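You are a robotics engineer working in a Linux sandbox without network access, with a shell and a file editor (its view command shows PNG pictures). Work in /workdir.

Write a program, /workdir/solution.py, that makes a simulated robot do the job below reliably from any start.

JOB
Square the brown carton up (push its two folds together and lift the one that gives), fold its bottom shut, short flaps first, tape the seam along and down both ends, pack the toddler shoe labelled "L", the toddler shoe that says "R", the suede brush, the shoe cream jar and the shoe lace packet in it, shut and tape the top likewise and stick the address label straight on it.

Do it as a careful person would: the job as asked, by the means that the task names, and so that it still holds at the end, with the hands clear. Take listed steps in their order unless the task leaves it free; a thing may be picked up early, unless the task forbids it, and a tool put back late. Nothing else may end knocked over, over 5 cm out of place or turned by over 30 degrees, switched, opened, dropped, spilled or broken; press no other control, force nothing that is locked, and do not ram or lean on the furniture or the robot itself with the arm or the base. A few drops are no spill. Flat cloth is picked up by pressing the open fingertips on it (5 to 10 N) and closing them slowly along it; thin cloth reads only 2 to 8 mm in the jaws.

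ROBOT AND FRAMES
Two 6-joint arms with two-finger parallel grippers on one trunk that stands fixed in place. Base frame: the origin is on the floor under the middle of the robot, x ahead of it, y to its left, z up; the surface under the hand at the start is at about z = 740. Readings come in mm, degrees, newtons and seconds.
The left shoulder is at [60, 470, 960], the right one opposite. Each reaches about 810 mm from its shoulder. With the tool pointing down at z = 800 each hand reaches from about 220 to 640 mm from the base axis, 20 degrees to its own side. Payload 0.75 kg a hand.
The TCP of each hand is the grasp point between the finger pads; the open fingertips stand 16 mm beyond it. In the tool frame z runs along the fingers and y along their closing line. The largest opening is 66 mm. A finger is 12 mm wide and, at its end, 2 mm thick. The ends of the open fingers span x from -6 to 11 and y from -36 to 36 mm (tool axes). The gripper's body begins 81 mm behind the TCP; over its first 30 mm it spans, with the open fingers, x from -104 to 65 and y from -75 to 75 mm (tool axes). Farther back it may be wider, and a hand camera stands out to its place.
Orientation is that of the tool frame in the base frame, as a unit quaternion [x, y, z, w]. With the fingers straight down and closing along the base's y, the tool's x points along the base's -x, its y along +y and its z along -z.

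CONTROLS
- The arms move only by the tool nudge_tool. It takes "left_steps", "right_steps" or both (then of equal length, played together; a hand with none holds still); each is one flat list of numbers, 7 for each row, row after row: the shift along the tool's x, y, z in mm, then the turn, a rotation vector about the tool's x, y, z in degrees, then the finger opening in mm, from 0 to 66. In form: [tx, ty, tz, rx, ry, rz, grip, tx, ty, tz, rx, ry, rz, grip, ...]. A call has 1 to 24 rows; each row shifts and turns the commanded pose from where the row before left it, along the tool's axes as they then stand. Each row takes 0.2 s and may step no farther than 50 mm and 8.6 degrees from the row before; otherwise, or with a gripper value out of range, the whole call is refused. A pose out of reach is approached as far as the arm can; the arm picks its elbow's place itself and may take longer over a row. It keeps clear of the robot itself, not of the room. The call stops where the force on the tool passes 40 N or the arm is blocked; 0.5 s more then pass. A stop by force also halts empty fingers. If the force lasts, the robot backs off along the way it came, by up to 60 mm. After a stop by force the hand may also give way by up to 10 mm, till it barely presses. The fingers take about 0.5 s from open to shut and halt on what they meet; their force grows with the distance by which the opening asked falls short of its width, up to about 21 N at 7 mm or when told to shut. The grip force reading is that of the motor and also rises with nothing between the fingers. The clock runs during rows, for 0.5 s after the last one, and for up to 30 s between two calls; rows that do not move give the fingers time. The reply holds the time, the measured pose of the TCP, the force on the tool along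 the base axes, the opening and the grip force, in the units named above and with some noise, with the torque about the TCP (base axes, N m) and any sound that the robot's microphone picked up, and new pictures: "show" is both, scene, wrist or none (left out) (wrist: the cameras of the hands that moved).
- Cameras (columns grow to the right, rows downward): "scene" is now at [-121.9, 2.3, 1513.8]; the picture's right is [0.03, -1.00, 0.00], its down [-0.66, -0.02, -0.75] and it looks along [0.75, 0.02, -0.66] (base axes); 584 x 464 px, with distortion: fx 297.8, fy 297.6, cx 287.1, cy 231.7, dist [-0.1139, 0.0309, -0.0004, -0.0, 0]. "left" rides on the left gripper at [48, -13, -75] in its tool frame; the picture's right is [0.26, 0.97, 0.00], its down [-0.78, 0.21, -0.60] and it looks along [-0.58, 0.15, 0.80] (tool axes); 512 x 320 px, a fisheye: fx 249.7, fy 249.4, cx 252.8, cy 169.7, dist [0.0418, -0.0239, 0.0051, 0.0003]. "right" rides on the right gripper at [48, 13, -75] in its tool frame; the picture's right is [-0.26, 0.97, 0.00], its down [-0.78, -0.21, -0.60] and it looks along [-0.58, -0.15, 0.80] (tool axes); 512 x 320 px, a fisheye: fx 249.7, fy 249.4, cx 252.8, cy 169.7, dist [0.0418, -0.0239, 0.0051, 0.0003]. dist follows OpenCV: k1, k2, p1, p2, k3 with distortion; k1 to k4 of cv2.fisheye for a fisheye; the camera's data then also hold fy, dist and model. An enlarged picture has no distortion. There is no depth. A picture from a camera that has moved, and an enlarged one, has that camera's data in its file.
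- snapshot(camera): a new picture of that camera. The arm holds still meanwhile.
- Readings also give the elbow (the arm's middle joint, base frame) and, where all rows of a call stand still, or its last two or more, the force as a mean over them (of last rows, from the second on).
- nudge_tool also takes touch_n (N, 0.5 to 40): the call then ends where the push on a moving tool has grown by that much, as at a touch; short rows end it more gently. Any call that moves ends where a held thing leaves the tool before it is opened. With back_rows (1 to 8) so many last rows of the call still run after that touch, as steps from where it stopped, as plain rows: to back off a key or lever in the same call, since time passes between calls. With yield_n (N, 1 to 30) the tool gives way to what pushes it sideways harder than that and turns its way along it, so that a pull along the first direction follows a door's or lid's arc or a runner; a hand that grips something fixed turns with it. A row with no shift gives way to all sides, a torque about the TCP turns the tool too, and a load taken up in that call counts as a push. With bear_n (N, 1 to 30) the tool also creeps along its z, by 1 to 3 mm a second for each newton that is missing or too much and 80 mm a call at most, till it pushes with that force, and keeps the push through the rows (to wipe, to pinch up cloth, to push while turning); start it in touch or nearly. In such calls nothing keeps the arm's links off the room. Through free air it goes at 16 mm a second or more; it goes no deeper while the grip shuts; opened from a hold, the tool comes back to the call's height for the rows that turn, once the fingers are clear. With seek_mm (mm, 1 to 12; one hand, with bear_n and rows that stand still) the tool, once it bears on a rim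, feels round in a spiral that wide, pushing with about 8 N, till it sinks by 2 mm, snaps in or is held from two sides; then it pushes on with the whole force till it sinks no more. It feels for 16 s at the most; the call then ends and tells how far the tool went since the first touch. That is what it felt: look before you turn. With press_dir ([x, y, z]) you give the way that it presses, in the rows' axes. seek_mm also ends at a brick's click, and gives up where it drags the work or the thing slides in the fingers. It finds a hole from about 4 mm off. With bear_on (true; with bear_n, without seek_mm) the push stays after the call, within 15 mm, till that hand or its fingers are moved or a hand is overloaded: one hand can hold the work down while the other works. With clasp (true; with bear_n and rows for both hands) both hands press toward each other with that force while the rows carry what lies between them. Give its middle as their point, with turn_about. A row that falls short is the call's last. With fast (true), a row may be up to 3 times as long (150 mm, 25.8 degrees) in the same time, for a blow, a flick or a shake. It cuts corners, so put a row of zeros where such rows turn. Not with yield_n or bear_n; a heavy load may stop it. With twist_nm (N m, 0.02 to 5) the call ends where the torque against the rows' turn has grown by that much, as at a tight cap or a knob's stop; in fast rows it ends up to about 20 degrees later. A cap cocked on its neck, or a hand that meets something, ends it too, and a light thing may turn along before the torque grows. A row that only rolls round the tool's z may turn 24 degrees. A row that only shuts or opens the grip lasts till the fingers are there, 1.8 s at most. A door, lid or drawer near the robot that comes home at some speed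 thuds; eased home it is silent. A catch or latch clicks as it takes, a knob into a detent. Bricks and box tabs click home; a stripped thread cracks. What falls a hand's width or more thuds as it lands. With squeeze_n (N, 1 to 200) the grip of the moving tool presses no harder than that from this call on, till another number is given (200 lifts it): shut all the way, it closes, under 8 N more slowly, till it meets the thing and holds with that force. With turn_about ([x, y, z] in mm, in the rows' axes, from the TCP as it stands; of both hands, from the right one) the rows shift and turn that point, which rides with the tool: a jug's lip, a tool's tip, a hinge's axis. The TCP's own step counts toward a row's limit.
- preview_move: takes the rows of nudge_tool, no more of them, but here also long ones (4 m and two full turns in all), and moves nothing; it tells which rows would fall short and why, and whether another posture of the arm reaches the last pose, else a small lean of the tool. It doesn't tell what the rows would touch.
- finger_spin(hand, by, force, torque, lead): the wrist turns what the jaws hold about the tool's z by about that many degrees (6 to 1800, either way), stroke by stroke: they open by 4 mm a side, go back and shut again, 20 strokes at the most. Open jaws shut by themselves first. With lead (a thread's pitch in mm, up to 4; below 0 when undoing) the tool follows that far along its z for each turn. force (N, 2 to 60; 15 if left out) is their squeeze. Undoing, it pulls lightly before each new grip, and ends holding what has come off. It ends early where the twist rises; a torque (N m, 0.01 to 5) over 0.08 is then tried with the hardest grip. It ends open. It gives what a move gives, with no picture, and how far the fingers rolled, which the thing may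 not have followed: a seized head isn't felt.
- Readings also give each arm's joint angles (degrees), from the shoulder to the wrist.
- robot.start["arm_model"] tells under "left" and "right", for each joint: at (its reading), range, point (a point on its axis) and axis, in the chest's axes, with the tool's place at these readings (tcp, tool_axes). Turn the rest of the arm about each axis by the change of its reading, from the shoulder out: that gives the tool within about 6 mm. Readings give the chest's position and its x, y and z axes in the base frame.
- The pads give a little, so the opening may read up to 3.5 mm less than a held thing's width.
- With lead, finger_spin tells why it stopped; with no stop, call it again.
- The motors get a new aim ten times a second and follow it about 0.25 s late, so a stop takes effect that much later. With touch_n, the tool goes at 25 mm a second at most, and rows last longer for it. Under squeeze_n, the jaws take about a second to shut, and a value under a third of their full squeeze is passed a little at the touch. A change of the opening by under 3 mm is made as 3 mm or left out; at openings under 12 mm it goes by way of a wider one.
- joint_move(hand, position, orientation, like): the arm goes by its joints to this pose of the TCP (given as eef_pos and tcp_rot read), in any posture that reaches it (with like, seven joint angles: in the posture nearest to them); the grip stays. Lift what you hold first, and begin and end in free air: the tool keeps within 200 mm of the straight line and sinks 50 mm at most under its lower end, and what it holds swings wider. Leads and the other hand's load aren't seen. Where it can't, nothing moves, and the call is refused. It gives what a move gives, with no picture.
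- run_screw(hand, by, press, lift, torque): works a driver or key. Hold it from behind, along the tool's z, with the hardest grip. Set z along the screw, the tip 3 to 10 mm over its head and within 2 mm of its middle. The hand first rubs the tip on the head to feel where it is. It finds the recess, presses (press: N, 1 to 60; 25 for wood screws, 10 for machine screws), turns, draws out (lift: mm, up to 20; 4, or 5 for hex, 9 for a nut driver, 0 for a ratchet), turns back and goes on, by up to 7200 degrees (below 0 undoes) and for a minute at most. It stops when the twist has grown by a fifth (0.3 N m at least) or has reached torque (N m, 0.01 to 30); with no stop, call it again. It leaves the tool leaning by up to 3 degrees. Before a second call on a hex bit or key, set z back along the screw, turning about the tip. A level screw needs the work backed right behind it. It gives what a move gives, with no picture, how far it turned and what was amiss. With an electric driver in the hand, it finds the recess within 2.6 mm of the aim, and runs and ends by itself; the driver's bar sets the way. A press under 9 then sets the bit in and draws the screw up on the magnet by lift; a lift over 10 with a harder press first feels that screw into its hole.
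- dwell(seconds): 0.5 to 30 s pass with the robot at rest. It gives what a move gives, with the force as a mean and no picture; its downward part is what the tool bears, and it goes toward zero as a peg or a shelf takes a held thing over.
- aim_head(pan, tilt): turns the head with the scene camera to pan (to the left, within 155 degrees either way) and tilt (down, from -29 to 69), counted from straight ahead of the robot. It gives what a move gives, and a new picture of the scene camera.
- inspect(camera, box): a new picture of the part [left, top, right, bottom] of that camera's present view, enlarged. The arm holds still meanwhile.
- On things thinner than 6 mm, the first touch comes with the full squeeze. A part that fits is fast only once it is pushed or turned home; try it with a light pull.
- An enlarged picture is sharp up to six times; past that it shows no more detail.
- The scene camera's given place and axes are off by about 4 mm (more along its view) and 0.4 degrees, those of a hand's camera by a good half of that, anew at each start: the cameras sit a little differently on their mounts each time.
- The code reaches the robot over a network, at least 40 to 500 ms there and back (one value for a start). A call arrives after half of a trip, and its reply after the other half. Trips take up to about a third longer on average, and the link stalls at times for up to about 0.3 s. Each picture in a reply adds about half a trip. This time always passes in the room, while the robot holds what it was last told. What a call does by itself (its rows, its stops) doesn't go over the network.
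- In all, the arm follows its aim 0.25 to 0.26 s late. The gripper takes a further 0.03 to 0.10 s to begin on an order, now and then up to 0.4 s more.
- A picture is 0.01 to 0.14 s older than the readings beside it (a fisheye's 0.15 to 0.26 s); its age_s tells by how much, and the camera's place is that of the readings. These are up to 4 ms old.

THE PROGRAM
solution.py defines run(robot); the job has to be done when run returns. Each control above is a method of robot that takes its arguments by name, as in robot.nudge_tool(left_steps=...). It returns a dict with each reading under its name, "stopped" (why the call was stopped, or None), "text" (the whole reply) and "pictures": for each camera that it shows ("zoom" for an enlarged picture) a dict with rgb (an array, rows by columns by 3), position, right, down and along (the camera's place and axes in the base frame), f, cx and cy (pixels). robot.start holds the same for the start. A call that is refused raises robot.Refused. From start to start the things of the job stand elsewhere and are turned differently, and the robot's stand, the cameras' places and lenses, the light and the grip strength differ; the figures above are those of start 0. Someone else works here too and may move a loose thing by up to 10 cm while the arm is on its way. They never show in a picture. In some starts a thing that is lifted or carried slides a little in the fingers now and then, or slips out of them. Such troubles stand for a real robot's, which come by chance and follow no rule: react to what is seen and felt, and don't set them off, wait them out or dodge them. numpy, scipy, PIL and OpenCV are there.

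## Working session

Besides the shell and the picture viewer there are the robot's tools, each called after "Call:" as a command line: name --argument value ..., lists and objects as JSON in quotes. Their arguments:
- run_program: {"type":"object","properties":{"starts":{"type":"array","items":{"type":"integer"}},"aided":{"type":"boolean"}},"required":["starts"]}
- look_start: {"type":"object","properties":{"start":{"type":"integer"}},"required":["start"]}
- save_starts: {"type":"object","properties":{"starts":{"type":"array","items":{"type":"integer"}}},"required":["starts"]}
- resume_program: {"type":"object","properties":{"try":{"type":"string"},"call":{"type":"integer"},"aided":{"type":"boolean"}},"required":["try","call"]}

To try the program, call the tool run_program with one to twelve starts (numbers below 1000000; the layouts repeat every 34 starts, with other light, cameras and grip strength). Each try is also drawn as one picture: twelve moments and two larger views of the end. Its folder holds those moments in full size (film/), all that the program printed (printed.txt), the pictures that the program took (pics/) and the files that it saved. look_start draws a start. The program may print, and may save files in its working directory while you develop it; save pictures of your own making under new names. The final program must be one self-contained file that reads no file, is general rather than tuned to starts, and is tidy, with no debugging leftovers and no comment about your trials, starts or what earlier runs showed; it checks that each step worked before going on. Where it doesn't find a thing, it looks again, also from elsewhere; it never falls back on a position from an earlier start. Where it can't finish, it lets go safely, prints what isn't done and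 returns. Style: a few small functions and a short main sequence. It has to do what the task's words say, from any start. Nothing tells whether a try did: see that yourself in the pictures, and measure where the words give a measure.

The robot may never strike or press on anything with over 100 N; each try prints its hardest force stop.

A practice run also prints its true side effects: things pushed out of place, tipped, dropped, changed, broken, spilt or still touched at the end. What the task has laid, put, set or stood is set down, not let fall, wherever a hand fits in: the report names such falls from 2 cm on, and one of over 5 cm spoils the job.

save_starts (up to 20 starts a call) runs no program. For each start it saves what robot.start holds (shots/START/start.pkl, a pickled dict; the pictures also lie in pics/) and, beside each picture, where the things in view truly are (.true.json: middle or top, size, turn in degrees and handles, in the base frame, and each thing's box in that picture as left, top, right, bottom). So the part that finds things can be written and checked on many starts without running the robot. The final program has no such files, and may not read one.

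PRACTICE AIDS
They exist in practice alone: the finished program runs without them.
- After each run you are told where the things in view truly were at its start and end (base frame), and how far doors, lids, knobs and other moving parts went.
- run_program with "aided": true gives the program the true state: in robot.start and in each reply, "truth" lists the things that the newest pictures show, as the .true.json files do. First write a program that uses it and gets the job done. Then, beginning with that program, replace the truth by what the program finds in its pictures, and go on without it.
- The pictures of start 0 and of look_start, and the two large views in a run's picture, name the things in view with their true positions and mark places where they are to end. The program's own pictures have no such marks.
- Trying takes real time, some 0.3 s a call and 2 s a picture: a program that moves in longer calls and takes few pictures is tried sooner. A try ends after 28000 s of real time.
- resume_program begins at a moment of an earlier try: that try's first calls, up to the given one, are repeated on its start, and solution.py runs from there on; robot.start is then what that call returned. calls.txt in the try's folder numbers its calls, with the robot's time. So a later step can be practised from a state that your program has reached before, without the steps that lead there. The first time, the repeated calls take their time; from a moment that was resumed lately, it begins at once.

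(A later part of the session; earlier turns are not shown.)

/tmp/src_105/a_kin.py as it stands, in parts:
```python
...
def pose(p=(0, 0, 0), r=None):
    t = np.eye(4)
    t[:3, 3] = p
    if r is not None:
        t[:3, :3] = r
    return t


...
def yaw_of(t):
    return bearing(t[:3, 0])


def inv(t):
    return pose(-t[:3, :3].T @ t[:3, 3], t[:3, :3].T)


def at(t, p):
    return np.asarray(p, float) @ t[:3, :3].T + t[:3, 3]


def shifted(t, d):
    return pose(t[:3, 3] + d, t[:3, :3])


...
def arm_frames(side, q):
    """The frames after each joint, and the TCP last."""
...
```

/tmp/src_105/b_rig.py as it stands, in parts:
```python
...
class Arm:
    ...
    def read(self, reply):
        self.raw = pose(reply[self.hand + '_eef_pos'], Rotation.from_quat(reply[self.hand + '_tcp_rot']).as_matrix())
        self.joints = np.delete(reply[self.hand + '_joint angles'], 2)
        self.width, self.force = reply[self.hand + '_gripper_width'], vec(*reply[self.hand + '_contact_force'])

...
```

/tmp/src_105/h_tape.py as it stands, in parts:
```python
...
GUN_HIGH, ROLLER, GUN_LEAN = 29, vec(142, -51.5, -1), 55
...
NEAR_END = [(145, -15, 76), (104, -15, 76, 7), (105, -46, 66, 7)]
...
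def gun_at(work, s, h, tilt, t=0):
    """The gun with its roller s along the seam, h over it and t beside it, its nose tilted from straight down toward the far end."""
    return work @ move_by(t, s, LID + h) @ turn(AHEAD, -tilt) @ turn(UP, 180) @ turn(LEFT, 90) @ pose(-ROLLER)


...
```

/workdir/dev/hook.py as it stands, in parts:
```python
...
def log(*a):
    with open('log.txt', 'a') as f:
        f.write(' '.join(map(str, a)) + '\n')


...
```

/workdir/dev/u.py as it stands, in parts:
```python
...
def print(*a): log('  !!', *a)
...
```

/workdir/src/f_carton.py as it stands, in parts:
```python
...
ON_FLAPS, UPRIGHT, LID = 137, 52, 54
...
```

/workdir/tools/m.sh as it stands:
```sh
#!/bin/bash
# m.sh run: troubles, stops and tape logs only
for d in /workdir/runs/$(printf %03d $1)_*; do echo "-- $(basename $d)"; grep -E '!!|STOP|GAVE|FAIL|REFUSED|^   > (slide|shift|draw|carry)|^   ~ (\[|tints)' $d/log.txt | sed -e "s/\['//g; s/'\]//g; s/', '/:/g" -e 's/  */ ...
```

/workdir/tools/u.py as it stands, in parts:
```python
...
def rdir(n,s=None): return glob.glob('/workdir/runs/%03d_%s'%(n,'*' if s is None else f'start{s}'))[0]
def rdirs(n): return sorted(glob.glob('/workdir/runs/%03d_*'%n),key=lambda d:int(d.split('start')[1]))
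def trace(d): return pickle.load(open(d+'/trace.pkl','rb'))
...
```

Call:
run_program --starts '[1021,1044,1019,1003,146,1051,1056,1050]' --aided true

```text
start 1021: the program ran to its end; ended at 1311 s after 657 calls; force stops 5, the hardest at 42 N; side effects: none; picture: runs/109_start1021/film.png
truly, at the start (base frame, mm): brown carton middle [491.0, 50.0, 742.0], turned -90.0 degrees; toddler shoe middle [421.0, 335.0, 762.0], turned 0.0 degrees; brown carton inside top [446.0, 50.0, 828.0], turned -90.0 degrees; toddler shoe middle [442.0, 242.0, 762.0], turned -177.0 degrees; suede brush middle [556.0, 344.0, 754.0], turned 0.0 degrees; shoe cream jar middle [688.0, 317.0, 759.0], turned -165.0 degrees; shoe lace packet middle [557.0, 415.0, 751.0], turned 34.0 degrees; brown carton back bottom flap middle [397.0, -120.0, 752.0], turned to 0.0 degrees (shut 90.0, open 0.0); brown carton front bottom flap middle [397.0, 50.0, 742.0], turned to 0.0 degrees (shut 90.0, open 0.0); brown carton left bottom flap middle [401.0, 85.0, 749.0], turned to 0.0 degrees (shut 90.0, open 0.0); brown carton back wall middle [491.0, -120.0, 752.0], turned to 178.0 degrees (shut 90.0, open 0.0); brown carton left wall middle [491.0, 85.0, 749.0], turned to 2.0 degrees (shut 90.0, open 0.0); brown carton back top flap middle [585.0, -120.0, 752.0], turned to 0.0 degrees (shut 90.0, open 0.0); brown carton front top flap middle [585.0, 50.0, 742.0], turned to 0.0 degrees (shut 90.0, open 0.0); brown carton left top flap middle [581.0, 85.0, 749.0], turned to 0.0 degrees (shut 90.0, open 0.0); red tape gun middle [505.0, -348.0, 769.0], turned 5.0 degrees
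truly, at the end (base frame, mm): brown carton middle [366.0, -81.0, 792.0], turned 163.0 degrees; toddler shoe middle [451.0, 20.0, 769.0], turned -13.0 degrees; shoe cream jar middle [341.0, 15.0, 766.0], turned 173.0 degrees; address label middle [561.0, -500.0, 815.0], turned -90.0 degrees; label feeder middle [587.0, -500.0, 777.0], turned -90.0 degrees; red tape gun middle [517.0, -305.0, 769.0], turned -12.0 degrees
truly, parts that move: brown carton back bottom flap turns from 90 (shut) to 0 (open) degrees: 0 at the start, -2.5 to 90.2 on the way, 90 at the end; brown carton front bottom flap turns from 90 (shut) to 0 (open) degrees: 0 at the start, -1.9 to 90.3 on the way, 90 at the end; brown carton left bottom flap turns from 90 (shut) to 0 (open) degrees: 0 at the start, 0 to 119.8 on the way, 89.7 at the end; brown carton back wall turns from 90 (shut) to 0 (open) degrees: 178 at the start, 87.9 to 178 on the way, 92.3 at the end; brown carton left wall turns from 90 (shut) to 0 (open) degrees: 2 at the start, 2 to 92.2 on the way, 87.7 at the end; brown carton back top flap turns from 90 (shut) to 0 (open) degrees: 0 at the start, -1.3 to 3.2 on the way, -0.8 at the end; brown carton front top flap turns from 90 (shut) to 0 (open) degrees: 0 at the start, -2.2 to 60 on the way, 30.5 at the end; brown carton left top flap turns from 90 (shut) to 0 (open) degrees: 0 at the start, 0 to 119.7 on the way, 88.5 at the end

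start 1044: the program ran to its end; ended at 249 s after 144 calls; force stops 0; side effects: none; picture: runs/109_start1044/film.png
truly, at the start (base frame, mm): brown carton middle [409.0, 71.0, 742.0], turned -98.0 degrees; toddler shoe middle [394.0, 437.0, 762.0], turned 9.0 degrees; brown carton inside top [365.0, 77.0, 828.0], turned -98.0 degrees; toddler shoe middle [393.0, 271.0, 762.0], turned -8.0 degrees; suede brush middle [624.0, 122.0, 754.0], turned 85.0 degrees; shoe cream jar middle [644.0, 299.0, 759.0], turned 54.0 degrees; shoe lace packet middle [512.0, 348.0, 751.0], turned -65.0 degrees; address label middle [567.0, -492.0, 815.0], turned -66.0 degrees; brown carton back wall middle [385.0, -97.0, 752.0], turned to 178.0 degrees (shut 90.0, open 0.0); brown carton back bottom flap middle [292.0, -84.0, 752.0], turned to 0.0 degrees (shut 90.0, open 0.0); brown carton back top flap middle [478.0, -110.0, 752.0], turned to 0.0 degrees (shut 90.0, open 0.0); brown carton front bottom flap middle [316.0, 84.0, 742.0], turned to 0.0 degrees (shut 90.0, open 0.0); brown carton left wall middle [414.0, 106.0, 749.0], turned to 2.0 degrees (shut 90.0, open 0.0); brown carton left bottom flap middle [325.0, 119.0, 749.0], turned to 0.0 degrees (shut 90.0, open 0.0); brown carton front top flap middle [502.0, 58.0, 742.0], turned to 0.0 degrees (shut 90.0, open 0.0); brown carton left top flap middle [503.0, 93.0, 749.0], turned to 0.0 degrees (shut 90.0, open 0.0)
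truly, at the end (base frame, mm): brown carton middle [425.0, 55.0, 742.0], turned -80.0 degrees; toddler shoe middle [394.0, 437.0, 762.0], turned 9.0 degrees; brown carton inside top [382.0, 47.0, 828.0], turned -80.0 degrees; toddler shoe middle [392.0, 276.0, 762.0], turned -8.0 degrees; suede brush middle [624.0, 122.0, 754.0], turned 85.0 degrees; shoe cream jar middle [644.0, 299.0, 759.0], turned 54.0 degrees; shoe lace packet middle [512.0, 348.0, 751.0], turned -65.0 degrees; address label middle [567.0, -492.0, 815.0], turned -66.0 degrees; label feeder middle [591.0, -482.0, 777.0], turned -66.0 degrees; red tape gun middle [509.0, -297.0, 769.0], turned -14.0 degrees
truly, parts that move: brown carton back wall turns from 90 (shut) to 0 (open) degrees: 178 at the start, 178 to 178 on the way, 178 at the end; brown carton back bottom flap turns from 90 (shut) to 0 (open) degrees: 0 at the start, 0 to 0.5 on the way, 0.4 at the end; brown carton back top flap turns from 90 (shut) to 0 (open) degrees: 0 at the start, 0 to 0.4 on the way, 0.4 at the end; brown carton front bottom flap turns from 90 (shut) to 0 (open) degrees: 0 at the start, -0.2 to 0.3 on the way, 0 at the end; brown carton left wall turns from 90 (shut) to 0 (open) degrees: 2 at the start, 2 to 2 on the way, 2 at the end; brown carton left bottom flap turns from 90 (shut) to 0 (open) degrees: 0 at the start, 0 to 0.6 on the way, 0.3 at the end; brown carton front top flap turns from 90 (shut) to 0 (open) degrees: 0 at the start, 0 to 0.1 on the way, 0 at the end; brown carton left top flap turns from 90 (shut) to 0 (open) degrees: 0 at the start, 0 to 0.3 on the way, 0.3 at the end

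start 1019: the program ran to its end; ended at 1339 s after 718 calls; force stops 0; side effects: none; picture: runs/109_start1019/film.png
truly, at the start (base frame, mm): brown carton middle [441.0, 100.0, 742.0], turned -90.0 degrees; toddler shoe middle [371.0, 385.0, 762.0], turned 0.0 degrees; brown carton inside top [396.0, 100.0, 828.0], turned -90.0 degrees; toddler shoe middle [371.0, 295.0, 762.0], turned 0.0 degrees; suede brush middle [554.0, 350.0, 754.0], turned -65.0 degrees; shoe cream jar middle [624.0, 152.0, 759.0], turned 173.0 degrees; shoe lace packet middle [670.0, 313.0, 751.0], turned 178.0 degrees; address label middle [511.0, -450.0, 815.0], turned -90.0 degrees; brown carton left wall middle [441.0, 135.0, 749.0], turned to 2.0 degrees (shut 90.0, open 0.0); brown carton left bottom flap middle [351.0, 135.0, 749.0], turned to 0.0 degrees (shut 90.0, open 0.0); brown carton back bottom flap middle [347.0, -70.0, 752.0], turned to 0.0 degrees (shut 90.0, open 0.0); brown carton left top flap middle [531.0, 135.0, 749.0], turned to 0.0 degrees (shut 90.0, open 0.0); brown carton front bottom flap middle [347.0, 100.0, 742.0], turned to 0.0 degrees (shut 90.0, open 0.0); brown carton back wall middle [441.0, -70.0, 752.0], turned to 178.0 degrees (shut 90.0, open 0.0); brown carton front top flap middle [535.0, 100.0, 742.0], turned to 0.0 degrees (shut 90.0, open 0.0); brown carton back top flap middle [535.0, -70.0, 752.0], turned to 0.0 degrees (shut 90.0, open 0.0)
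truly, at the end (base frame, mm): brown carton middle [392.0, -107.0, 792.0], turned 151.0 degrees; suede brush middle [342.0, -48.0, 761.0], turned 149.0 degrees; shoe cream jar middle [388.0, -7.0, 766.0], turned 143.0 degrees; address label middle [403.0, -62.0, 845.0], turned -118.0 degrees; label feeder middle [537.0, -450.0, 777.0], turned -90.0 degrees; red tape gun middle [463.0, -295.0, 769.0], turned 6.0 degrees
truly, parts that move: brown carton left wall turns from 90 (shut) to 0 (open) degrees: 2 at the start, 2 to 94.5 on the way, 87.7 at the end; brown carton left bottom flap turns from 90 (shut) to 0 (open) degrees: 0 at the start, 0 to 115.5 on the way, 89.7 at the end; brown carton back bottom flap turns from 90 (shut) to 0 (open) degrees: 0 at the start, -2.5 to 90.3 on the way, 90 at the end; brown carton left top flap turns from 90 (shut) to 0 (open) degrees: 0 at the start, 0 to 119.4 on the way, 90 at the end; brown carton front bottom flap turns from 90 (shut) to 0 (open) degrees: 0 at the start, -1.7 to 90.3 on the way, 90 at the end; brown carton back wall turns from 90 (shut) to 0 (open) degrees: 178 at the start, 85.5 to 178 on the way, 92.3 at the end; brown carton front top flap turns from 90 (shut) to 0 (open) degrees: 0 at the start, -2.2 to 90.3 on the way, 90.2 at the end; brown carton back top flap turns from 90 (shut) to 0 (open) degrees: 0 at the start, -1.2 to 90.3 on the way, 90.1 at the end

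start 1003: the program ran to its end; ended at 1095 s after 557 calls; force stops 0; side effects: none; picture: runs/109_start1003/film.png
truly, at the start (base frame, mm): brown carton middle [487.0, 167.0, 742.0], turned -83.0 degrees; toddler shoe middle [472.0, 487.0, 762.0], turned -13.0 degrees; brown carton inside top [442.0, 161.0, 828.0], turned -83.0 degrees; toddler shoe middle [789.0, 498.0, 762.0], turned -165.0 degrees; suede brush middle [712.0, 224.0, 754.0], turned -114.0 degrees; shoe cream jar middle [647.0, 489.0, 759.0], turned 27.0 degrees; shoe lace packet middle [510.0, 348.0, 751.0], turned -4.0 degrees; address label middle [565.0, -377.0, 815.0], turned -82.0 degrees; brown carton left bottom flap middle [393.0, 191.0, 749.0], turned to 0.0 degrees (shut 90.0, open 0.0); brown carton left wall middle [482.0, 202.0, 749.0], turned to 2.0 degrees (shut 90.0, open 0.0); brown carton front bottom flap middle [393.0, 155.0, 742.0], turned to 0.0 degrees (shut 90.0, open 0.0); brown carton back bottom flap middle [415.0, -13.0, 752.0], turned to 0.0 degrees (shut 90.0, open 0.0); brown carton right bottom flap middle [423.0, -48.0, 745.0], turned to -0.0 degrees (shut 90.0, open 0.0); brown carton left top flap middle [571.0, 213.0, 749.0], turned to 0.0 degrees (shut 90.0, open 0.0); brown carton back wall middle [508.0, -1.0, 752.0], turned to 178.0 degrees (shut 90.0, open 0.0); brown carton front top flap middle [580.0, 179.0, 742.0], turned to 0.0 degrees (shut 90.0, open 0.0)
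truly, at the end (base frame, mm): brown carton middle [358.0, -90.0, 792.0], turned 153.0 degrees; toddler shoe middle [453.0, -1.0, 769.0], turned -29.0 degrees; brown carton inside top [396.0, -12.0, 748.0], turned 153.0 degrees; toddler shoe middle [412.0, -59.0, 769.0], turned 149.0 degrees; suede brush middle [712.0, 224.0, 754.0], turned -114.0 degrees; shoe cream jar middle [327.0, -24.0, 766.0], turned 1.0 degrees; address label middle [565.0, -377.0, 815.0], turned -82.0 degrees; label feeder middle [591.0, -373.0, 777.0], turned -82.0 degrees; brown carton front top flap middle [358.0, -89.0, 886.0], turned to 0.4 degrees (shut 90.0, open 0.0)
truly, parts that move: brown carton left bottom flap turns from 90 (shut) to 0 (open) degrees: 0 at the start, 0 to 117.5 on the way, 89.8 at the end; brown carton left wall turns from 90 (shut) to 0 (open) degrees: 2 at the start, 2 to 92.1 on the way, 87.7 at the end; brown carton front bottom flap turns from 90 (shut) to 0 (open) degrees: 0 at the start, -1.8 to 90.3 on the way, 90.1 at the end; brown carton back bottom flap turns from 90 (shut) to 0 (open) degrees: 0 at the start, -2.6 to 90.3 on the way, 90 at the end; brown carton right bottom flap turns from 90 (shut) to 0 (open) degrees: -0 at the start, -0 to 112.6 on the way, 89.8 at the end; brown carton left top flap turns from 90 (shut) to 0 (open) degrees: 0 at the start, 0 to 0 on the way, 0 at the end; brown carton back wall turns from 90 (shut) to 0 (open) degrees: 178 at the start, 87.9 to 178 on the way, 92.3 at the end; brown carton front top flap turns from 90 (shut) to 0 (open) degrees: 0 at the start, -2.1 to 2.4 on the way, 0.4 at the end

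start 146: the program ran to its end; ended at 1264 s after 696 calls; force stops 0; side effects: none; picture: runs/109_start146/film.png
truly, at the start (base frame, mm): brown carton middle [441.0, 0.0, 742.0], turned -90.0 degrees; toddler shoe middle [371.0, 285.0, 762.0], turned 0.0 degrees; brown carton inside top [396.0, 0.0, 828.0], turned -90.0 degrees; toddler shoe middle [371.0, 195.0, 762.0], turned 0.0 degrees; suede brush middle [623.0, 100.0, 754.0], turned 63.0 degrees; shoe cream jar middle [675.0, 202.0, 759.0], turned -39.0 degrees; shoe lace packet middle [554.0, 365.0, 751.0], turned -57.0 degrees; address label middle [511.0, -550.0, 815.0], turned -90.0 degrees; brown carton back bottom flap middle [347.0, -170.0, 752.0], turned to 0.0 degrees (shut 90.0, open 0.0); brown carton back wall middle [441.0, -170.0, 752.0], turned to 178.0 degrees (shut 90.0, open 0.0); brown carton front bottom flap middle [347.0, 0.0, 742.0], turned to 0.0 degrees (shut 90.0, open 0.0); brown carton left bottom flap middle [351.0, 35.0, 749.0], turned to 0.0 degrees (shut 90.0, open 0.0); brown carton left wall middle [441.0, 35.0, 749.0], turned to 2.0 degrees (shut 90.0, open 0.0); brown carton back top flap middle [535.0, -170.0, 752.0], turned to 0.0 degrees (shut 90.0, open 0.0); brown carton left top flap middle [531.0, 35.0, 749.0], turned to 0.0 degrees (shut 90.0, open 0.0); brown carton front top flap middle [535.0, 0.0, 742.0], turned to 0.0 degrees (shut 90.0, open 0.0)
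truly, at the end (base frame, mm): brown carton middle [374.0, -104.0, 792.0], turned 155.0 degrees; suede brush middle [343.0, -4.0, 761.0], turned 154.0 degrees; shoe lace packet middle [325.0, -47.0, 758.0], turned 154.0 degrees; address label middle [392.0, -68.0, 845.0], turned -114.0 degrees; red tape gun middle [453.0, -394.0, 769.0], turned 5.0 degrees; label feeder middle [537.0, -550.0, 777.0], turned -90.0 degrees; fan grille middle [448.0, 708.0, 752.0], turned -90.0 degrees; timer knob middle [533.0, 658.0, 750.0], turned -140.0 degrees
truly, parts that move: brown carton back bottom flap turns from 90 (shut) to 0 (open) degrees: 0 at the start, -2.5 to 90.3 on the way, 90 at the end; brown carton back wall turns from 90 (shut) to 0 (open) degrees: 178 at the start, 82.6 to 178 on the way, 92.3 at the end; brown carton front bottom flap turns from 90 (shut) to 0 (open) degrees: 0 at the start, -1.8 to 90.3 on the way, 90 at the end; brown carton left bottom flap turns from 90 (shut) to 0 (open) degrees: 0 at the start, 0 to 120.5 on the way, 89.7 at the end; brown carton left wall turns from 90 (shut) to 0 (open) degrees: 2 at the start, 2 to 97.4 on the way, 87.7 at the end; brown carton back top flap turns from 90 (shut) to 0 (open) degrees: 0 at the start, -1.2 to 90.3 on the way, 90.1 at the end; brown carton left top flap turns from 90 (shut) to 0 (open) degrees: 0 at the start, 0 to 120.2 on the way, 89.9 at the end; brown carton front top flap turns from 90 (shut) to 0 (open) degrees: 0 at the start, -3.3 to 90.3 on the way, 90.2 at the end

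start 1051: the program ran to its end; ended at 922 s after 515 calls; force stops 0; side effects: none; picture: runs/109_start1051/film.png
truly, at the start (base frame, mm): brown carton middle [349.0, 162.0, 742.0], turned -75.0 degrees; toddler shoe middle [356.0, 356.0, 762.0], turned 7.0 degrees; brown carton inside top [306.0, 151.0, 828.0], turned -75.0 degrees; toddler shoe middle [528.0, 272.0, 762.0], turned 4.0 degrees; suede brush middle [695.0, 306.0, 754.0], turned 32.0 degrees; shoe cream jar middle [345.0, 466.0, 759.0], turned -153.0 degrees; shoe lace packet middle [527.0, 447.0, 751.0], turned 57.0 degrees; address label middle [613.0, -485.0, 815.0], turned -57.0 degrees; brown carton back wall middle [393.0, -2.0, 752.0], turned to 178.0 degrees (shut 90.0, open 0.0); brown carton back bottom flap middle [303.0, -26.0, 752.0], turned to 0.0 degrees (shut 90.0, open 0.0); brown carton back top flap middle [484.0, 23.0, 752.0], turned to 0.0 degrees (shut 90.0, open 0.0); brown carton front bottom flap middle [259.0, 138.0, 742.0], turned to 0.0 degrees (shut 90.0, open 0.0); brown carton left wall middle [340.0, 196.0, 749.0], turned to 2.0 degrees (shut 90.0, open 0.0); brown carton left bottom flap middle [254.0, 173.0, 749.0], turned to 0.0 degrees (shut 90.0, open 0.0); brown carton front top flap middle [440.0, 187.0, 742.0], turned to 0.0 degrees (shut 90.0, open 0.0); brown carton left top flap middle [427.0, 220.0, 749.0], turned to 0.0 degrees (shut 90.0, open 0.0)
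truly, at the end (base frame, mm): brown carton middle [370.0, -91.0, 792.0], turned 151.0 degrees; suede brush middle [354.0, 21.0, 762.0], turned -29.0 degrees; shoe cream jar middle [334.0, -39.0, 766.0], turned -174.0 degrees; address label middle [401.0, -39.0, 845.0], turned -29.0 degrees; red tape gun middle [433.0, -279.0, 769.0], turned 5.0 degrees
truly, parts that move: brown carton back wall turns from 90 (shut) to 0 (open) degrees: 178 at the start, 84 to 178 on the way, 92.3 at the end; brown carton back bottom flap turns from 90 (shut) to 0 (open) degrees: 0 at the start, -3.8 to 90.3 on the way, 90 at the end; brown carton back top flap turns from 90 (shut) to 0 (open) degrees: 0 at the start, -0.2 to 90.3 on the way, 90.2 at the end; brown carton front bottom flap turns from 90 (shut) to 0 (open) degrees: 0 at the start, -1.9 to 90.3 on the way, 90 at the end; brown carton left wall turns from 90 (shut) to 0 (open) degrees: 2 at the start, 2 to 96 on the way, 87.7 at the end; brown carton left bottom flap turns from 90 (shut) to 0 (open) degrees: 0 at the start, -0.2 to 117.1 on the way, 89.7 at the end; brown carton front top flap turns from 90 (shut) to 0 (open) degrees: 0 at the start, -1.5 to 90.3 on the way, 90.2 at the end; brown carton left top flap turns from 90 (shut) to 0 (open) degrees: 0 at the start, -0.1 to 117.9 on the way, 89.9 at the end

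start 1056: the program ran to its end; ended at 1251 s after 655 calls; force stops 0; side effects: none; picture: runs/109_start1056/film.png
truly, at the start (base frame, mm): brown carton middle [345.0, 90.0, 742.0], turned -76.0 degrees; toddler shoe middle [372.0, 405.0, 762.0], turned -15.0 degrees; brown carton inside top [302.0, 79.0, 828.0], turned -76.0 degrees; toddler shoe middle [340.0, 291.0, 762.0], turned -21.0 degrees; suede brush middle [561.0, 193.0, 754.0], turned 132.0 degrees; shoe cream jar middle [507.0, 426.0, 759.0], turned 123.0 degrees; shoe lace packet middle [598.0, 303.0, 751.0], turned 82.0 degrees; address label middle [431.0, -477.0, 815.0], turned -77.0 degrees; brown carton back bottom flap middle [294.0, -97.0, 752.0], turned to 0.0 degrees (shut 90.0, open 0.0); brown carton back wall middle [385.0, -76.0, 752.0], turned to 178.0 degrees (shut 90.0, open 0.0); brown carton front bottom flap middle [254.0, 68.0, 742.0], turned to 0.0 degrees (shut 90.0, open 0.0); brown carton left bottom flap middle [250.0, 103.0, 749.0], turned to 0.0 degrees (shut 90.0, open 0.0); brown carton left wall middle [337.0, 124.0, 749.0], turned to 2.0 degrees (shut 90.0, open 0.0); brown carton back top flap middle [476.0, -54.0, 752.0], turned to 0.0 degrees (shut 90.0, open 0.0); brown carton left top flap middle [425.0, 145.0, 749.0], turned to 0.0 degrees (shut 90.0, open 0.0); brown carton front top flap middle [437.0, 112.0, 742.0], turned to 0.0 degrees (shut 90.0, open 0.0)
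truly, at the end (base frame, mm): brown carton middle [368.0, -95.0, 792.0], turned 152.0 degrees; suede brush middle [321.0, -41.0, 761.0], turned -32.0 degrees; shoe lace packet middle [345.0, 3.0, 758.0], turned 152.0 degrees; address label middle [391.0, -63.0, 845.0], turned -118.0 degrees; label feeder middle [456.0, -471.0, 777.0], turned -77.0 degrees; red tape gun middle [470.0, -288.0, 769.0], turned -5.0 degrees
truly, parts that move: brown carton back bottom flap turns from 90 (shut) to 0 (open) degrees: 0 at the start, -2.6 to 90.3 on the way, 90 at the end; brown carton back wall turns from 90 (shut) to 0 (open) degrees: 178 at the start, 83.8 to 178 on the way, 92.3 at the end; brown carton front bottom flap turns from 90 (shut) to 0 (open) degrees: 0 at the start, -2.1 to 90.3 on the way, 90 at the end; brown carton left bottom flap turns from 90 (shut) to 0 (open) degrees: 0 at the start, 0 to 116 on the way, 89.7 at the end; brown carton left wall turns from 90 (shut) to 0 (open) degrees: 2 at the start, 2 to 96.2 on the way, 87.7 at the end; brown carton back top flap turns from 90 (shut) to 0 (open) degrees: 0 at the start, -1.2 to 90.3 on the way, 90.1 at the end; brown carton left top flap turns from 90 (shut) to 0 (open) degrees: 0 at the start, 0 to 119.9 on the way, 89.9 at the end; brown carton front top flap turns from 90 (shut) to 0 (open) degrees: 0 at the start, -1.7 to 90.3 on the way, 90.2 at the end

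start 1050: the program ran to its end; ended at 915 s after 488 calls; force stops 0; side effects: none; picture: runs/109_start1050/film.png
truly, at the start (base frame, mm): brown carton middle [441.0, 100.0, 742.0], turned -90.0 degrees; toddler shoe middle [371.0, 385.0, 762.0], turned 0.0 degrees; brown carton inside top [396.0, 100.0, 828.0], turned -90.0 degrees; toddler shoe middle [319.0, 288.0, 762.0], turned -24.0 degrees; suede brush middle [505.0, 342.0, 754.0], turned 87.0 degrees; shoe cream jar middle [602.0, 464.0, 759.0], turned -139.0 degrees; shoe lace packet middle [679.0, 367.0, 751.0], turned 138.0 degrees; address label middle [511.0, -450.0, 815.0], turned -90.0 degrees; brown carton back bottom flap middle [347.0, -70.0, 752.0], turned to 0.0 degrees (shut 90.0, open 0.0); brown carton front bottom flap middle [347.0, 100.0, 742.0], turned to 0.0 degrees (shut 90.0, open 0.0); brown carton back wall middle [441.0, -70.0, 752.0], turned to 178.0 degrees (shut 90.0, open 0.0); brown carton left bottom flap middle [351.0, 135.0, 749.0], turned to 0.0 degrees (shut 90.0, open 0.0); brown carton left wall middle [441.0, 135.0, 749.0], turned to 2.0 degrees (shut 90.0, open 0.0); brown carton back top flap middle [535.0, -70.0, 752.0], turned to 0.0 degrees (shut 90.0, open 0.0); brown carton front top flap middle [535.0, 100.0, 742.0], turned to 0.0 degrees (shut 90.0, open 0.0); brown carton left top flap middle [531.0, 135.0, 749.0], turned to 0.0 degrees (shut 90.0, open 0.0)
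truly, at the end (base frame, mm): brown carton middle [359.0, -93.0, 792.0], turned 151.0 degrees; suede brush middle [309.0, -33.0, 761.0], turned -30.0 degrees; shoe lace packet middle [334.0, 10.0, 758.0], turned -27.0 degrees; address label middle [398.0, -63.0, 845.0], turned -119.0 degrees; label feeder middle [537.0, -450.0, 777.0], turned -90.0 degrees; red tape gun middle [455.0, -302.0, 769.0], turned 4.0 degrees
truly, parts that move: brown carton back bottom flap turns from 90 (shut) to 0 (open) degrees: 0 at the start, -2.5 to 90.2 on the way, 90 at the end; brown carton front bottom flap turns from 90 (shut) to 0 (open) degrees: 0 at the start, -2 to 90.3 on the way, 90 at the end; brown carton back wall turns from 90 (shut) to 0 (open) degrees: 178 at the start, 87.9 to 178 on the way, 92.3 at the end; brown carton left bottom flap turns from 90 (shut) to 0 (open) degrees: 0 at the start, 0 to 117.5 on the way, 89.7 at the end; brown carton left wall turns from 90 (shut) to 0 (open) degrees: 2 at the start, 2 to 92.1 on the way, 87.7 at the end; brown carton back top flap turns from 90 (shut) to 0 (open) degrees: 0 at the start, 0 to 90.3 on the way, 90.1 at the end; brown carton front top flap turns from 90 (shut) to 0 (open) degrees: 0 at the start, -2.4 to 90.3 on the way, 90.2 at the end; brown carton left top flap turns from 90 (shut) to 0 (open) degrees: 0 at the start, 0 to 120.3 on the way, 89.9 at the end
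```

```bash
cd /workdir; tools/m.sh 109
```

```text
-- 109_start1003
shift_gun (585 -207 -2) (499 -237 6);
 ~ [0 -1 0 1] | | rr(25) | | [3 0 -1 2] | | rrr | rrr | | [3 0 -1 0] | | r | | | S | [4 2 3 0]
 T 45 2; T 50 55; T 22 17 11 4 4 4 7 12 16 19 22 22 21; T 34 37 37 39 40 43 47 52 55 51 49 49 48;
 !! tape the bottom: a part of the seam is without tape
carry;
 ~ [0 -1 0 1] | | r(25) | | [4 0 -1 2] | | rrr | rrr | | [3 1 0 0] | | r | | | S | [5 2 2 0]
 T 45 0; T 50 55; T 23 19 11 2 5 3 7 13 16 19 22 22 21; T 32 36 37 38 41 43 46 52 53 52 49 48 47;
 !! tape the bottom: a part of the seam is without tape
carry;
 ~ [1 -2 2 1] | | r(25) | | [5 -1 1 2] | | rrr | rrr | r | [4 0 1 0] | | r | | | S | [6 0 5 0]
 T 44 1; T 51 54; T 22 16 10 2 5 3 8 11 17 19 22 22 21; T 33 37 38 38 40 43 46 53 55 54 49 49 48;carry;carry;
 #387 STOP dev_main:attempt:pack_one:move stopped in row 3 (left hand): the held thing left the tool; the commanded pose is now the measured one
 !! pack the first thing: stopped in row 3 (left hand): the held thing left the tool; the commanded pose is now the measured one
draw_in other shoe;draw_in brush;
 !! pack the fifth thing: the brush is not where it was
draw_in brush;
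 !! pack the fifth thing: the brush is not where it was
draw_in brush;
 !! pack the fifth thing: the brush is not where it was
draw_in brush;
 !! pack the fifth thing: the brush is not where it was
draw_in brush;
 !! pack the fifth thing: the brush is not where it was
GAVE UP pack5
-- 109_start1019
 !! square the carton up: the folds do not give
slide_flat (446 111 -1) (400 81 0);
 !! square the carton up: the folds do not give
 ~ [1 1 -1 0] | | r(25) | | [5 2 -1 1] | | rrr | rrr | | [5 3 -1 0] | | r | | | S | [10 5 0 0]
 T 50 1; T 51 58; T 49 47 45 43 40 39 36 33 27 22 13 7 9; T 38 23 22 24 25 26 28 28 38 37 37 29 29;
 !! tape the bottom: a part of the seam is without tape
carry;
 ~ [1 0 -1 0] | | r(24) | r | [5 1 -1 1] | | rr | rrr | r | [3 2 -2 0] | | r | | | S | [5 3 0 0]
 T 51 0; T 48 52; T 47 46 45 42 39 38 36 32 29 24 16 9 8; T 40 24 23 24 25 27 30 31 37 37 37 30 28;
 !! tape the bottom: a part of the seam is without tape
carry;
 ~ [1 -1 -1 0] | | r(25) | | [4 0 -4 1] | | rrr | rrr | | [3 0 -5 0] | | r | | | S | [3 1 -5 0]
 T 52 1; T 49 52; T 45 44 41 40 36 34 31 27 23 14 7 10 17; T 34 25 24 25 26 27 30 29 37 37 35 28 27;carry;carry;draw_in packet;draw_in jar;
 ~ [6 -1 2 0] | | r(24) | | [10 0 2 1] | | rrr | rrr | | [8 1 2 0] | | r | | | S | [13 3 3 -1]
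 T 70 68; T 61 61; T 51 49 47 44 42 37 32 28 18 12 5 13 15; T 23 23 25 24 27 27 29 31 36 38 36 32 33;
-- 109_start1021
slide_flat (490 50 0) (430 30 5);shift_gun (505 -345 6) (522 -305 -10);
 ~ [2 -3 -3 0] | | r(24) | | [6 -4 -8 0] | | rrr | rrrr | | [3 0 -5 0] | | r | | | S | [4 0 -5 0]
 T 50 0; T 39 42; T 51 49 46 42 37 34 31 27 24 19 16 13 11; T 20 24 26 28 31 35 36 37 41 42 43 46 50;
 !! tape the bottom: a part of the seam is without tape
carry;
 ~ [4 -7 -6 0] | | r(24) | | [7 -6 -8 1] | | rrr | rrr | | [4 -2 -5 0] | | r | | | S | [5 -2 -5 0]
 T 54 3; T 40 40; T 45 42 38 33 29 25 22 20 16 13 10 8 5; T 21 25 27 29 31 34 36 37 43 42 42 46 50;
 !! tape the bottom: a part of the seam is without tape
carry;
 ~ [4 -4 -5 0] | | r(24) | | [7 -3 -7 0] | | rrr | rrr | | [4 0 -4 0] | | r | | | S | [13 1 -2 0]
 T 53 2; T 40 43; T 45 43 40 34 30 27 25 21 18 14 12 10 9; T 22 25 26 29 31 33 36 38 41 43 44 47 49;carry;carry;draw_in jar;
 !! pack the fifth thing: the jar is not where it was
draw_in jar;
 #564 STOP attempt:fold_first_long:fold_right_long:move stopped in row 6 (left hand): the force on the tool passed its limit at 40 N (the readings are
 !! fold a long flap of the top: stopped in row 6 (left hand): the force on the tool passed its limit at 40 N (the readings are from after the stop); 
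 #583 STOP attempt:fold_first_long:fold_right_long:move stopped in row 6 (left hand): the force on the tool passed its limit at 40 N (the readings are
 !! fold a long flap of the top: stopped in row 6 (left hand): the force on the tool passed its limit at 40 N (the readings are from after the stop); 
 #584 STOP dev_main:attempt:withdraw:move stopped in row 6 (left hand): the arm was blocked (hand on something outside); the commanded pose is now the
carry;
 #598 STOP in_reach:dev_g:carry:move stopped in row 5 (right hand): the force on the tool passed its limit at 42 N (the readings are from after the st
 !! fold a long flap of the top: stopped in row 5 (right hand): the force on the tool passed its limit at 42 N (the readings are from after the stop);
 #616 STOP attempt:fold_first_long:fold_right_long:move stopped in row 6 (left hand): the force on the tool passed its limit at 40 N (the readings are
 !! fold a long flap of the top: stopped in row 6 (left hand): the force on the tool passed its limit at 40 N (the readings are from after the stop); 
carry;
 #648 STOP attempt:fold_first_long:fold_right_long:move stopped in row 5 (left hand): the force on the tool passed its limit at 40 N (the readings are
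 !! fold a long flap of the top: stopped in row 5 (left hand): the force on the tool passed its limit at 40 N (the readings are from after the stop); 
GAVE UP long2
-- 109_start1044
slide_flat (409 71 -8) (415 71 10);
 !! square the carton up: the folds do not give
 #73 STOP attempt:square_up:lift_fold:move stopped in row 11 (right hand): the arm was blocked (hand on something outside); the commanded pose is now 
 !! square the carton up: stopped in row 11 (right hand): the arm was blocked (hand on something outside); the commanded pose is now the measured one
 !! square the carton up: the folds do not give
slide_flat (431 72 14) (415 72 10);
 !! square the carton up: the folds do not give
 !! square the carton up: the folds do not give
GAVE UP square
-- 109_start1050
 ~ [2 -4 -2 0] | | r(26) | | [7 -3 -6 1] | | rrr | rrr | | [4 0 -5 0] | | r | | | S | [6 0 -2 0]
 T 41 40; T 65 67; T 48 43 40 36 31 27 23 18 12 6 6 10 12; T 35 31 33 35 36 39 39 53 52 50 49 47 48;carry;
 !! pack the first thing: the shoe is not where it was
 #224 STOP dev_main:attempt:pack_one:move stopped in row 3 (left hand): the held thing left the tool; the commanded pose is now the measured one
 !! pack the first thing: stopped in row 3 (left hand): the held thing left the tool; the commanded pose is now the measured one
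draw_in packet;
 ~ [1 -3 0 1] | | r(26) | | [6 -2 -1 1] | | rrr | rrr | | [5 0 -1 0] | | r(24) | (24) | (23) | S | [6 0 1 0]
 T 54 54; T 71 69; T 48 45 41 37 33 28 24 19 12 7 5 9 10; T 29 38 38 38 38 40 45 48 48 50 51 48 52;
-- 109_start1051
slide_flat (347 161 15) (430 101 -5);
 !! start the other short flap: the short flap has sprung open
 ~ [0 0 0 0] | | r(25) | | [3 0 0 0] | | rrr | rrr | | [4 0 -1 0] | | r | r | | S | [4 1 1 0]
 T 43 38; T 51 53; T 53 54 53 50 49 47 46 44 40 36 32 26 18; T 23 23 21 25 27 27 28 29 28 38 30 29 28;carry;draw_in brush;
 ~ [0 -2 -1 0] | | r(25) | | [4 0 0 1] | | rrr | rrr | | [4 0 0 0] | | r | | | S | [5 1 3 0]
 T 55 48; T 48 51; T 56 53 55 53 51 49 48 45 43 38 30 22 15; T 20 24 26 27 29 30 31 33 35 38 36 33 33;
-- 109_start1056
slide_flat (344 89 14) (385 69 0);
 ~ [3 0 -1 0] | | r(24) | | [7 2 -1 1] | | rrr | rrr | | [6 2 -1 0] | | r | | | S | [6 2 0 0]
 T 38 0; T 65 67; T 52 50 49 47 44 43 41 39 35 31 26 21 16; T 33 30 31 33 34 37 41 43 51 51 44 43 43;
 !! tape the bottom: a part of the seam is without tape
carry;
 ~ [2 1 -1 1] | | r(24) | | [5 2 -1 1] | | rrr | rrr | | [5 3 -2 0] | | r | | | S | [6 3 -1 0]
 T 41 1; T 62 64; T 48 47 46 43 39 37 36 33 29 23 16 11 7; T 31 32 33 33 36 38 40 42 42 51 46 42 45;
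 !! tape the bottom: a part of the seam is without tape
carry;
 ~ [4 0 -1 0] | | r(24) | | [7 1 -1 2] | | rrr | rrr | | [6 2 -2 0] | | r | | | S | [7 2 -1 0]
 T 39 1; T 63 66; T 47 47 45 43 40 38 37 35 32 26 20 15 10; T 34 30 33 34 34 38 39 43 49 50 45 43 43;carry;carry;
 ~ [4 0 -1 0] | | r(24) | | [7 0 0 1] | | rrr | rrr | | [6 2 0 0] | | r | r | | S | [6 2 0 0]
 T 42 39; T 73 74; T 52 48 47 46 43 40 38 33 29 24 15 9 6; T 24 32 34 35 38 39 44 46 48 52 48 46 45;
-- 109_start146
 REFUSED joint_move it found no way there; nothing moved
 !! start the other short flap: joint_move was refused: it found no way there; nothing moved
shift_gun (457 -396 5) (473 -356 -11);
 ~ [5 0 -1 0] | | r(25) | | [9 1 -2 1] | | rrr | rrr | | [8 2 -2 0] | | r | | | S | [15 2 -1 0]
 T 53 0; T 59 63; T 53 46 45 42 38 36 33 30 27 24 21 20 20; T 46 19 15 16 17 19 22 25 35 38 42 42 44;
 !! tape the bottom: a part of the seam is without tape
 ~ [5 0 -1 0] | | r(25) | | [9 2 -1 2] | | rrr | rrr | | [8 2 -2 0] | | r | | | S | [17 2 0 0]
 T 58 2; T 60 63; T 50 43 41 39 35 33 29 27 24 22 21 20 20; T 45 17 15 15 16 17 20 22 36 39 40 40 42;
 !! tape the bottom: a part of the seam is without tape
carry;
 ~ [4 0 -1 0] | | r(25) | | [8 1 -2 1] | | rrr | rrr | | [7 2 -2 0] | | r | | | S | [8 2 -2 0]
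 T 58 2; T 58 62; T 50 44 42 40 35 34 31 28 25 23 22 21 22; T 46 18 14 15 15 16 19 21 36 36 39 39 41;carry;carry;draw_in jar;draw_in brush;
 ~ [4 0 -1 0] | | r(25) | | [8 1 0 1] | | rrr | rrr | | [8 1 -1 0] | | r | r | | S | [9 1 0 0]
 T 67 64; T 63 61; T 50 46 44 40 37 33 32 30 29 27 25 23 24; T 64 12 11 12 13 15 18 20 22 28 33 38 44;shift_gun (459 -353 -8) (455 -396 5);
```

```bash
cd /workdir && grep -n "^NEAR_END\|^CUT\|^NEAR_CORNER" /tmp/src_091/h_tape.py /tmp/src_099/h_tape.py; grep -n -A3 "NEAR_END" /tmp/src_099/h_tape.py | grep roll; cat > /tmp/nt.py <<'E'
"""nt.py runs: state of the near-end moves"""
exec(open('/workdir/tools/u.py').read())
import re
for run in sys.argv[1:]:
  for d in (rdirs(int(run)) if '_' not in run else [rdir(*map(int,run.split('_')))]):
    T=trace(d); tints=re.findall(r'tints (\S+ \S+)\n',open(d+'/log.txt').read())[::2]; k=0; last=None
    for i,e in enumerate(T):
        if 'rig' in e and e.get('carton'): last=e
        if e.get('tag')=='check_hold' and 'roll_tape' in e['at'] and ('roll_down' in T[i+1]['at']):
            z,s,m,j,w=e['rig'][1]['right']; c=e['carton'][1]; W=c['place']@c['attitude']
            hold=inv(gun_at(W,*NEAR_END[0]))@T[i+1]['aim']['right']
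            out=[]
            for x in T[i+1:i+5]:
                r=x['r']; q=np.delete(r['right_joint angles'],2)
                tcp=shifted(arm_frames(-1,q+z)[-1],s)@inv(arm_frames(-1,q)[-1])@pose(r['right_eef_pos'],Rotation.from_quat(r['right_tcp_rot']).as_matrix())
                g=inv(W)@tcp@inv(hold); p=at(g,ROLLER)-(0,0,LID)
                tilt=np.degrees(np.arctan2(-g[1,0],-g[2,0]))
                out.append('t%3.0f s%4.0f h%4.0f a%3.0f w%.1f dq%5.2f %s'%(*p,tilt,r['right_gripper_width'],(q-x['q']['right'])[0],(r.get('heard') or '  ')[:2]))
            print(os.path.basename(d)[9:].rjust(5),'B' if W[2,3]>840 else 'T',tints[k].rjust(6) if k<len(tints) else '?','F%2.0f'%T[i+1]['r']['right_gripper_force'],' | '.join(out[1:3]),'| %.0f %.0f %.0f'%(W[0,3],W[1,3],yaw_of(W))); k+=1
E
python3 /tmp/nt.py 109
```

```text
/tmp/src_091/h_tape.py:12:NEAR_CORNER = [(126, 4, 30, 2), (148, 8, 50)]
/tmp/src_091/h_tape.py:13:NEAR_END = [(145, -19, 76), (113, -19, 76, 7), (111, -25, 74, 7), (111, -33, 70, 7)]
/tmp/src_091/h_tape.py:14:CUT = [(140, -36, 60), (138, -36, 32), (168, -5, 25), (160, 70, 15), (60, 70, 10)]
/tmp/src_099/h_tape.py:12:NEAR_CORNER = [(126, 4, 30, 2), (148, 8, 50)]
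/tmp/src_099/h_tape.py:13:NEAR_END = [(145, -19, 76), (113, -19, 76, 7), (111, -25, 74, 7), (111, -33, 70, 7)]
/tmp/src_099/h_tape.py:14:CUT = [(140, -36, 60), (138, -36, 32), (168, -5, 25), (160, 70, 15), (60, 70, 10)]
177:    roll(rig, work, NEAR_END[:1], 60)
178:    roll(rig, work, NEAR_END[1:], 35)
179-    roll(rig, work, CUT[:2], 50)
180-    roll(rig, work, CUT[2:], 90)
```

```bash
cd /workdir && sed -i "s/ and 'roll_tape' in e\['at'\] and / and /" /tmp/nt.py && python3 /tmp/nt.py 109
```

```text
  146 B   53 0 F28 t  5 s 114 h -17 a 75 w21.8 dq 0.98 ri | t  7 s 113 h -43 a 66 w21.8 dq 0.77    | 365 -5 61
  146 B   58 2 F28 t  6 s 113 h -18 a 75 w21.8 dq 0.93 ri | t  8 s 113 h -43 a 66 w21.8 dq 0.71    | 376 -14 64
  146 B   58 2 F28 t  6 s 113 h -17 a 75 w21.8 dq 0.82 ri | t  7 s 113 h -42 a 67 w21.8 dq 0.72    | 379 -13 64
  146 T  67 64 F28 t  7 s 115 h -15 a 76 w21.8 dq 1.12 ri | t  7 s 114 h -44 a 66 w21.8 dq 0.84 ri | 393 -16 65
 1003 B   45 2 F25 t  5 s 114 h -18 a 75 w21.8 dq 0.99 ri | t  7 s 113 h -43 a 66 w21.8 dq 0.79    | 378 -12 65
 1003 B   45 0 F25 t  7 s 114 h -17 a 76 w21.8 dq 0.94 ri | t  8 s 113 h -43 a 67 w21.8 dq 0.73    | 381 -12 64
 1003 B   44 1 F25 t  6 s 115 h -18 a 75 w21.8 dq 0.95 ri | t  7 s 113 h -45 a 66 w22.1 dq 0.74    | 383 -12 64
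 1019 B   50 1 F33 t  5 s 116 h -18 a 75 w21.8 dq 1.09 ri | t  7 s 115 h -44 a 66 w21.8 dq 0.91    | 372 -11 61
 1019 B   51 0 F33 t  5 s 116 h -18 a 75 w21.8 dq 1.13 ri | t  7 s 116 h -46 a 65 w21.8 dq 1.00    | 387 -14 63
 1019 B   52 1 F33 t  7 s 113 h -17 a 75 w21.8 dq 0.72 ri | t  8 s 112 h -47 a 65 w21.8 dq 0.47    | 397 -18 64
 1019 T  70 68 F33 t  8 s 114 h -17 a 75 w21.8 dq 0.89 ri | t  9 s 114 h -45 a 66 w21.8 dq 0.63    | 407 -18 61
 1021 B   50 0 F31 t  7 s 115 h -18 a 75 w21.6 dq 0.86 ri | t  8 s 115 h -46 a 66 w21.6 dq 0.86    | 366 2 63
 1021 B   54 3 F32 t  7 s 114 h -18 a 75 w21.6 dq 0.83 ri | t  8 s 114 h -46 a 66 w21.6 dq 0.78    | 382 -13 64
 1021 B   53 2 F31 t  6 s 116 h -18 a 75 w21.9 dq 0.97 ri | t  6 s 115 h -43 a 66 w21.9 dq 0.92    | 378 -9 64
 1050 B  41 40 F25 t  7 s 114 h -16 a 75 w22.7 dq 0.92 ri | t  8 s 113 h -34 a 69 w22.7 dq 0.67    | 369 -7 62
 1050 T  54 54 F25 t  8 s 115 h -15 a 75 w24.0 dq 0.88 ri | t  9 s 115 h -18 a 74 w24.0 dq 0.93    | 396 -13 61
 1051 B  43 38 F27 t  7 s 116 h -16 a 75 w22.2 dq 1.14 ri | t  8 s 115 h -41 a 67 w22.2 dq 0.78 ri | 358 -12 63
 1051 T  55 48 F27 t  7 s 114 h -16 a 75 w21.8 dq 0.87 ri | t  8 s 113 h -45 a 66 w21.8 dq 0.71    | 393 -8 61
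 1056 B   38 0 F33 t  4 s 114 h -18 a 75 w21.7 dq 0.94 ri | t  7 s 113 h -45 a 66 w21.7 dq 0.80    | 362 0 63
 1056 B   41 1 F33 t  5 s 115 h -17 a 75 w21.7 dq 1.05 ri | t  8 s 114 h -45 a 66 w21.9 dq 0.72    | 377 -11 63
 1056 B   39 1 F33 t  8 s 114 h -19 a 75 w21.7 dq 0.73 ri | t  8 s 113 h -47 a 66 w21.7 dq 0.74    | 380 -10 64
 1056 T  42 39 F33 t  7 s 114 h -15 a 75 w21.7 dq 0.93 ri | t  6 s 114 h -43 a 66 w21.7 dq 0.88 ri | 387 -11 62
```

```bash
cd /workdir; cat dev/n3.py | head -50; cat /tmp/ne.py
```

```text
def trial(g):
    probe(g, [(145, -19, 76)], 60)
    for s in (128, 120, 113, 106, 99, 92): probe(g, [(s, -19, 76, 7)])
    for h in (-25, -31, -37, -43): probe(g, [(92, h, 76, 7)])
exec(open('/workdir/tools/u.py').read())
I=[]
for s in map(int,sys.argv[2:]):
    k=0
    for t,c,f in shots(rdir(int(sys.argv[1]),s)):
        if c=='zoom' and t.get('tag')=='tape_on' and k<1:
            v=load(f); v.pose=v.given@t['rig'][0]; C=t['carton'][1]; W=C['place']@C['attitude']
            p=v.project(at(W,(0,123.5,40)))[0].astype(int); r=110
            im=v.rgb[max(p[1]-r,0):p[1]+r,max(p[0]-r,0):p[0]+r]; I.append(text(cv2.resize(im,(330,330)),s)); k+=1
save(tile(I,3))
```

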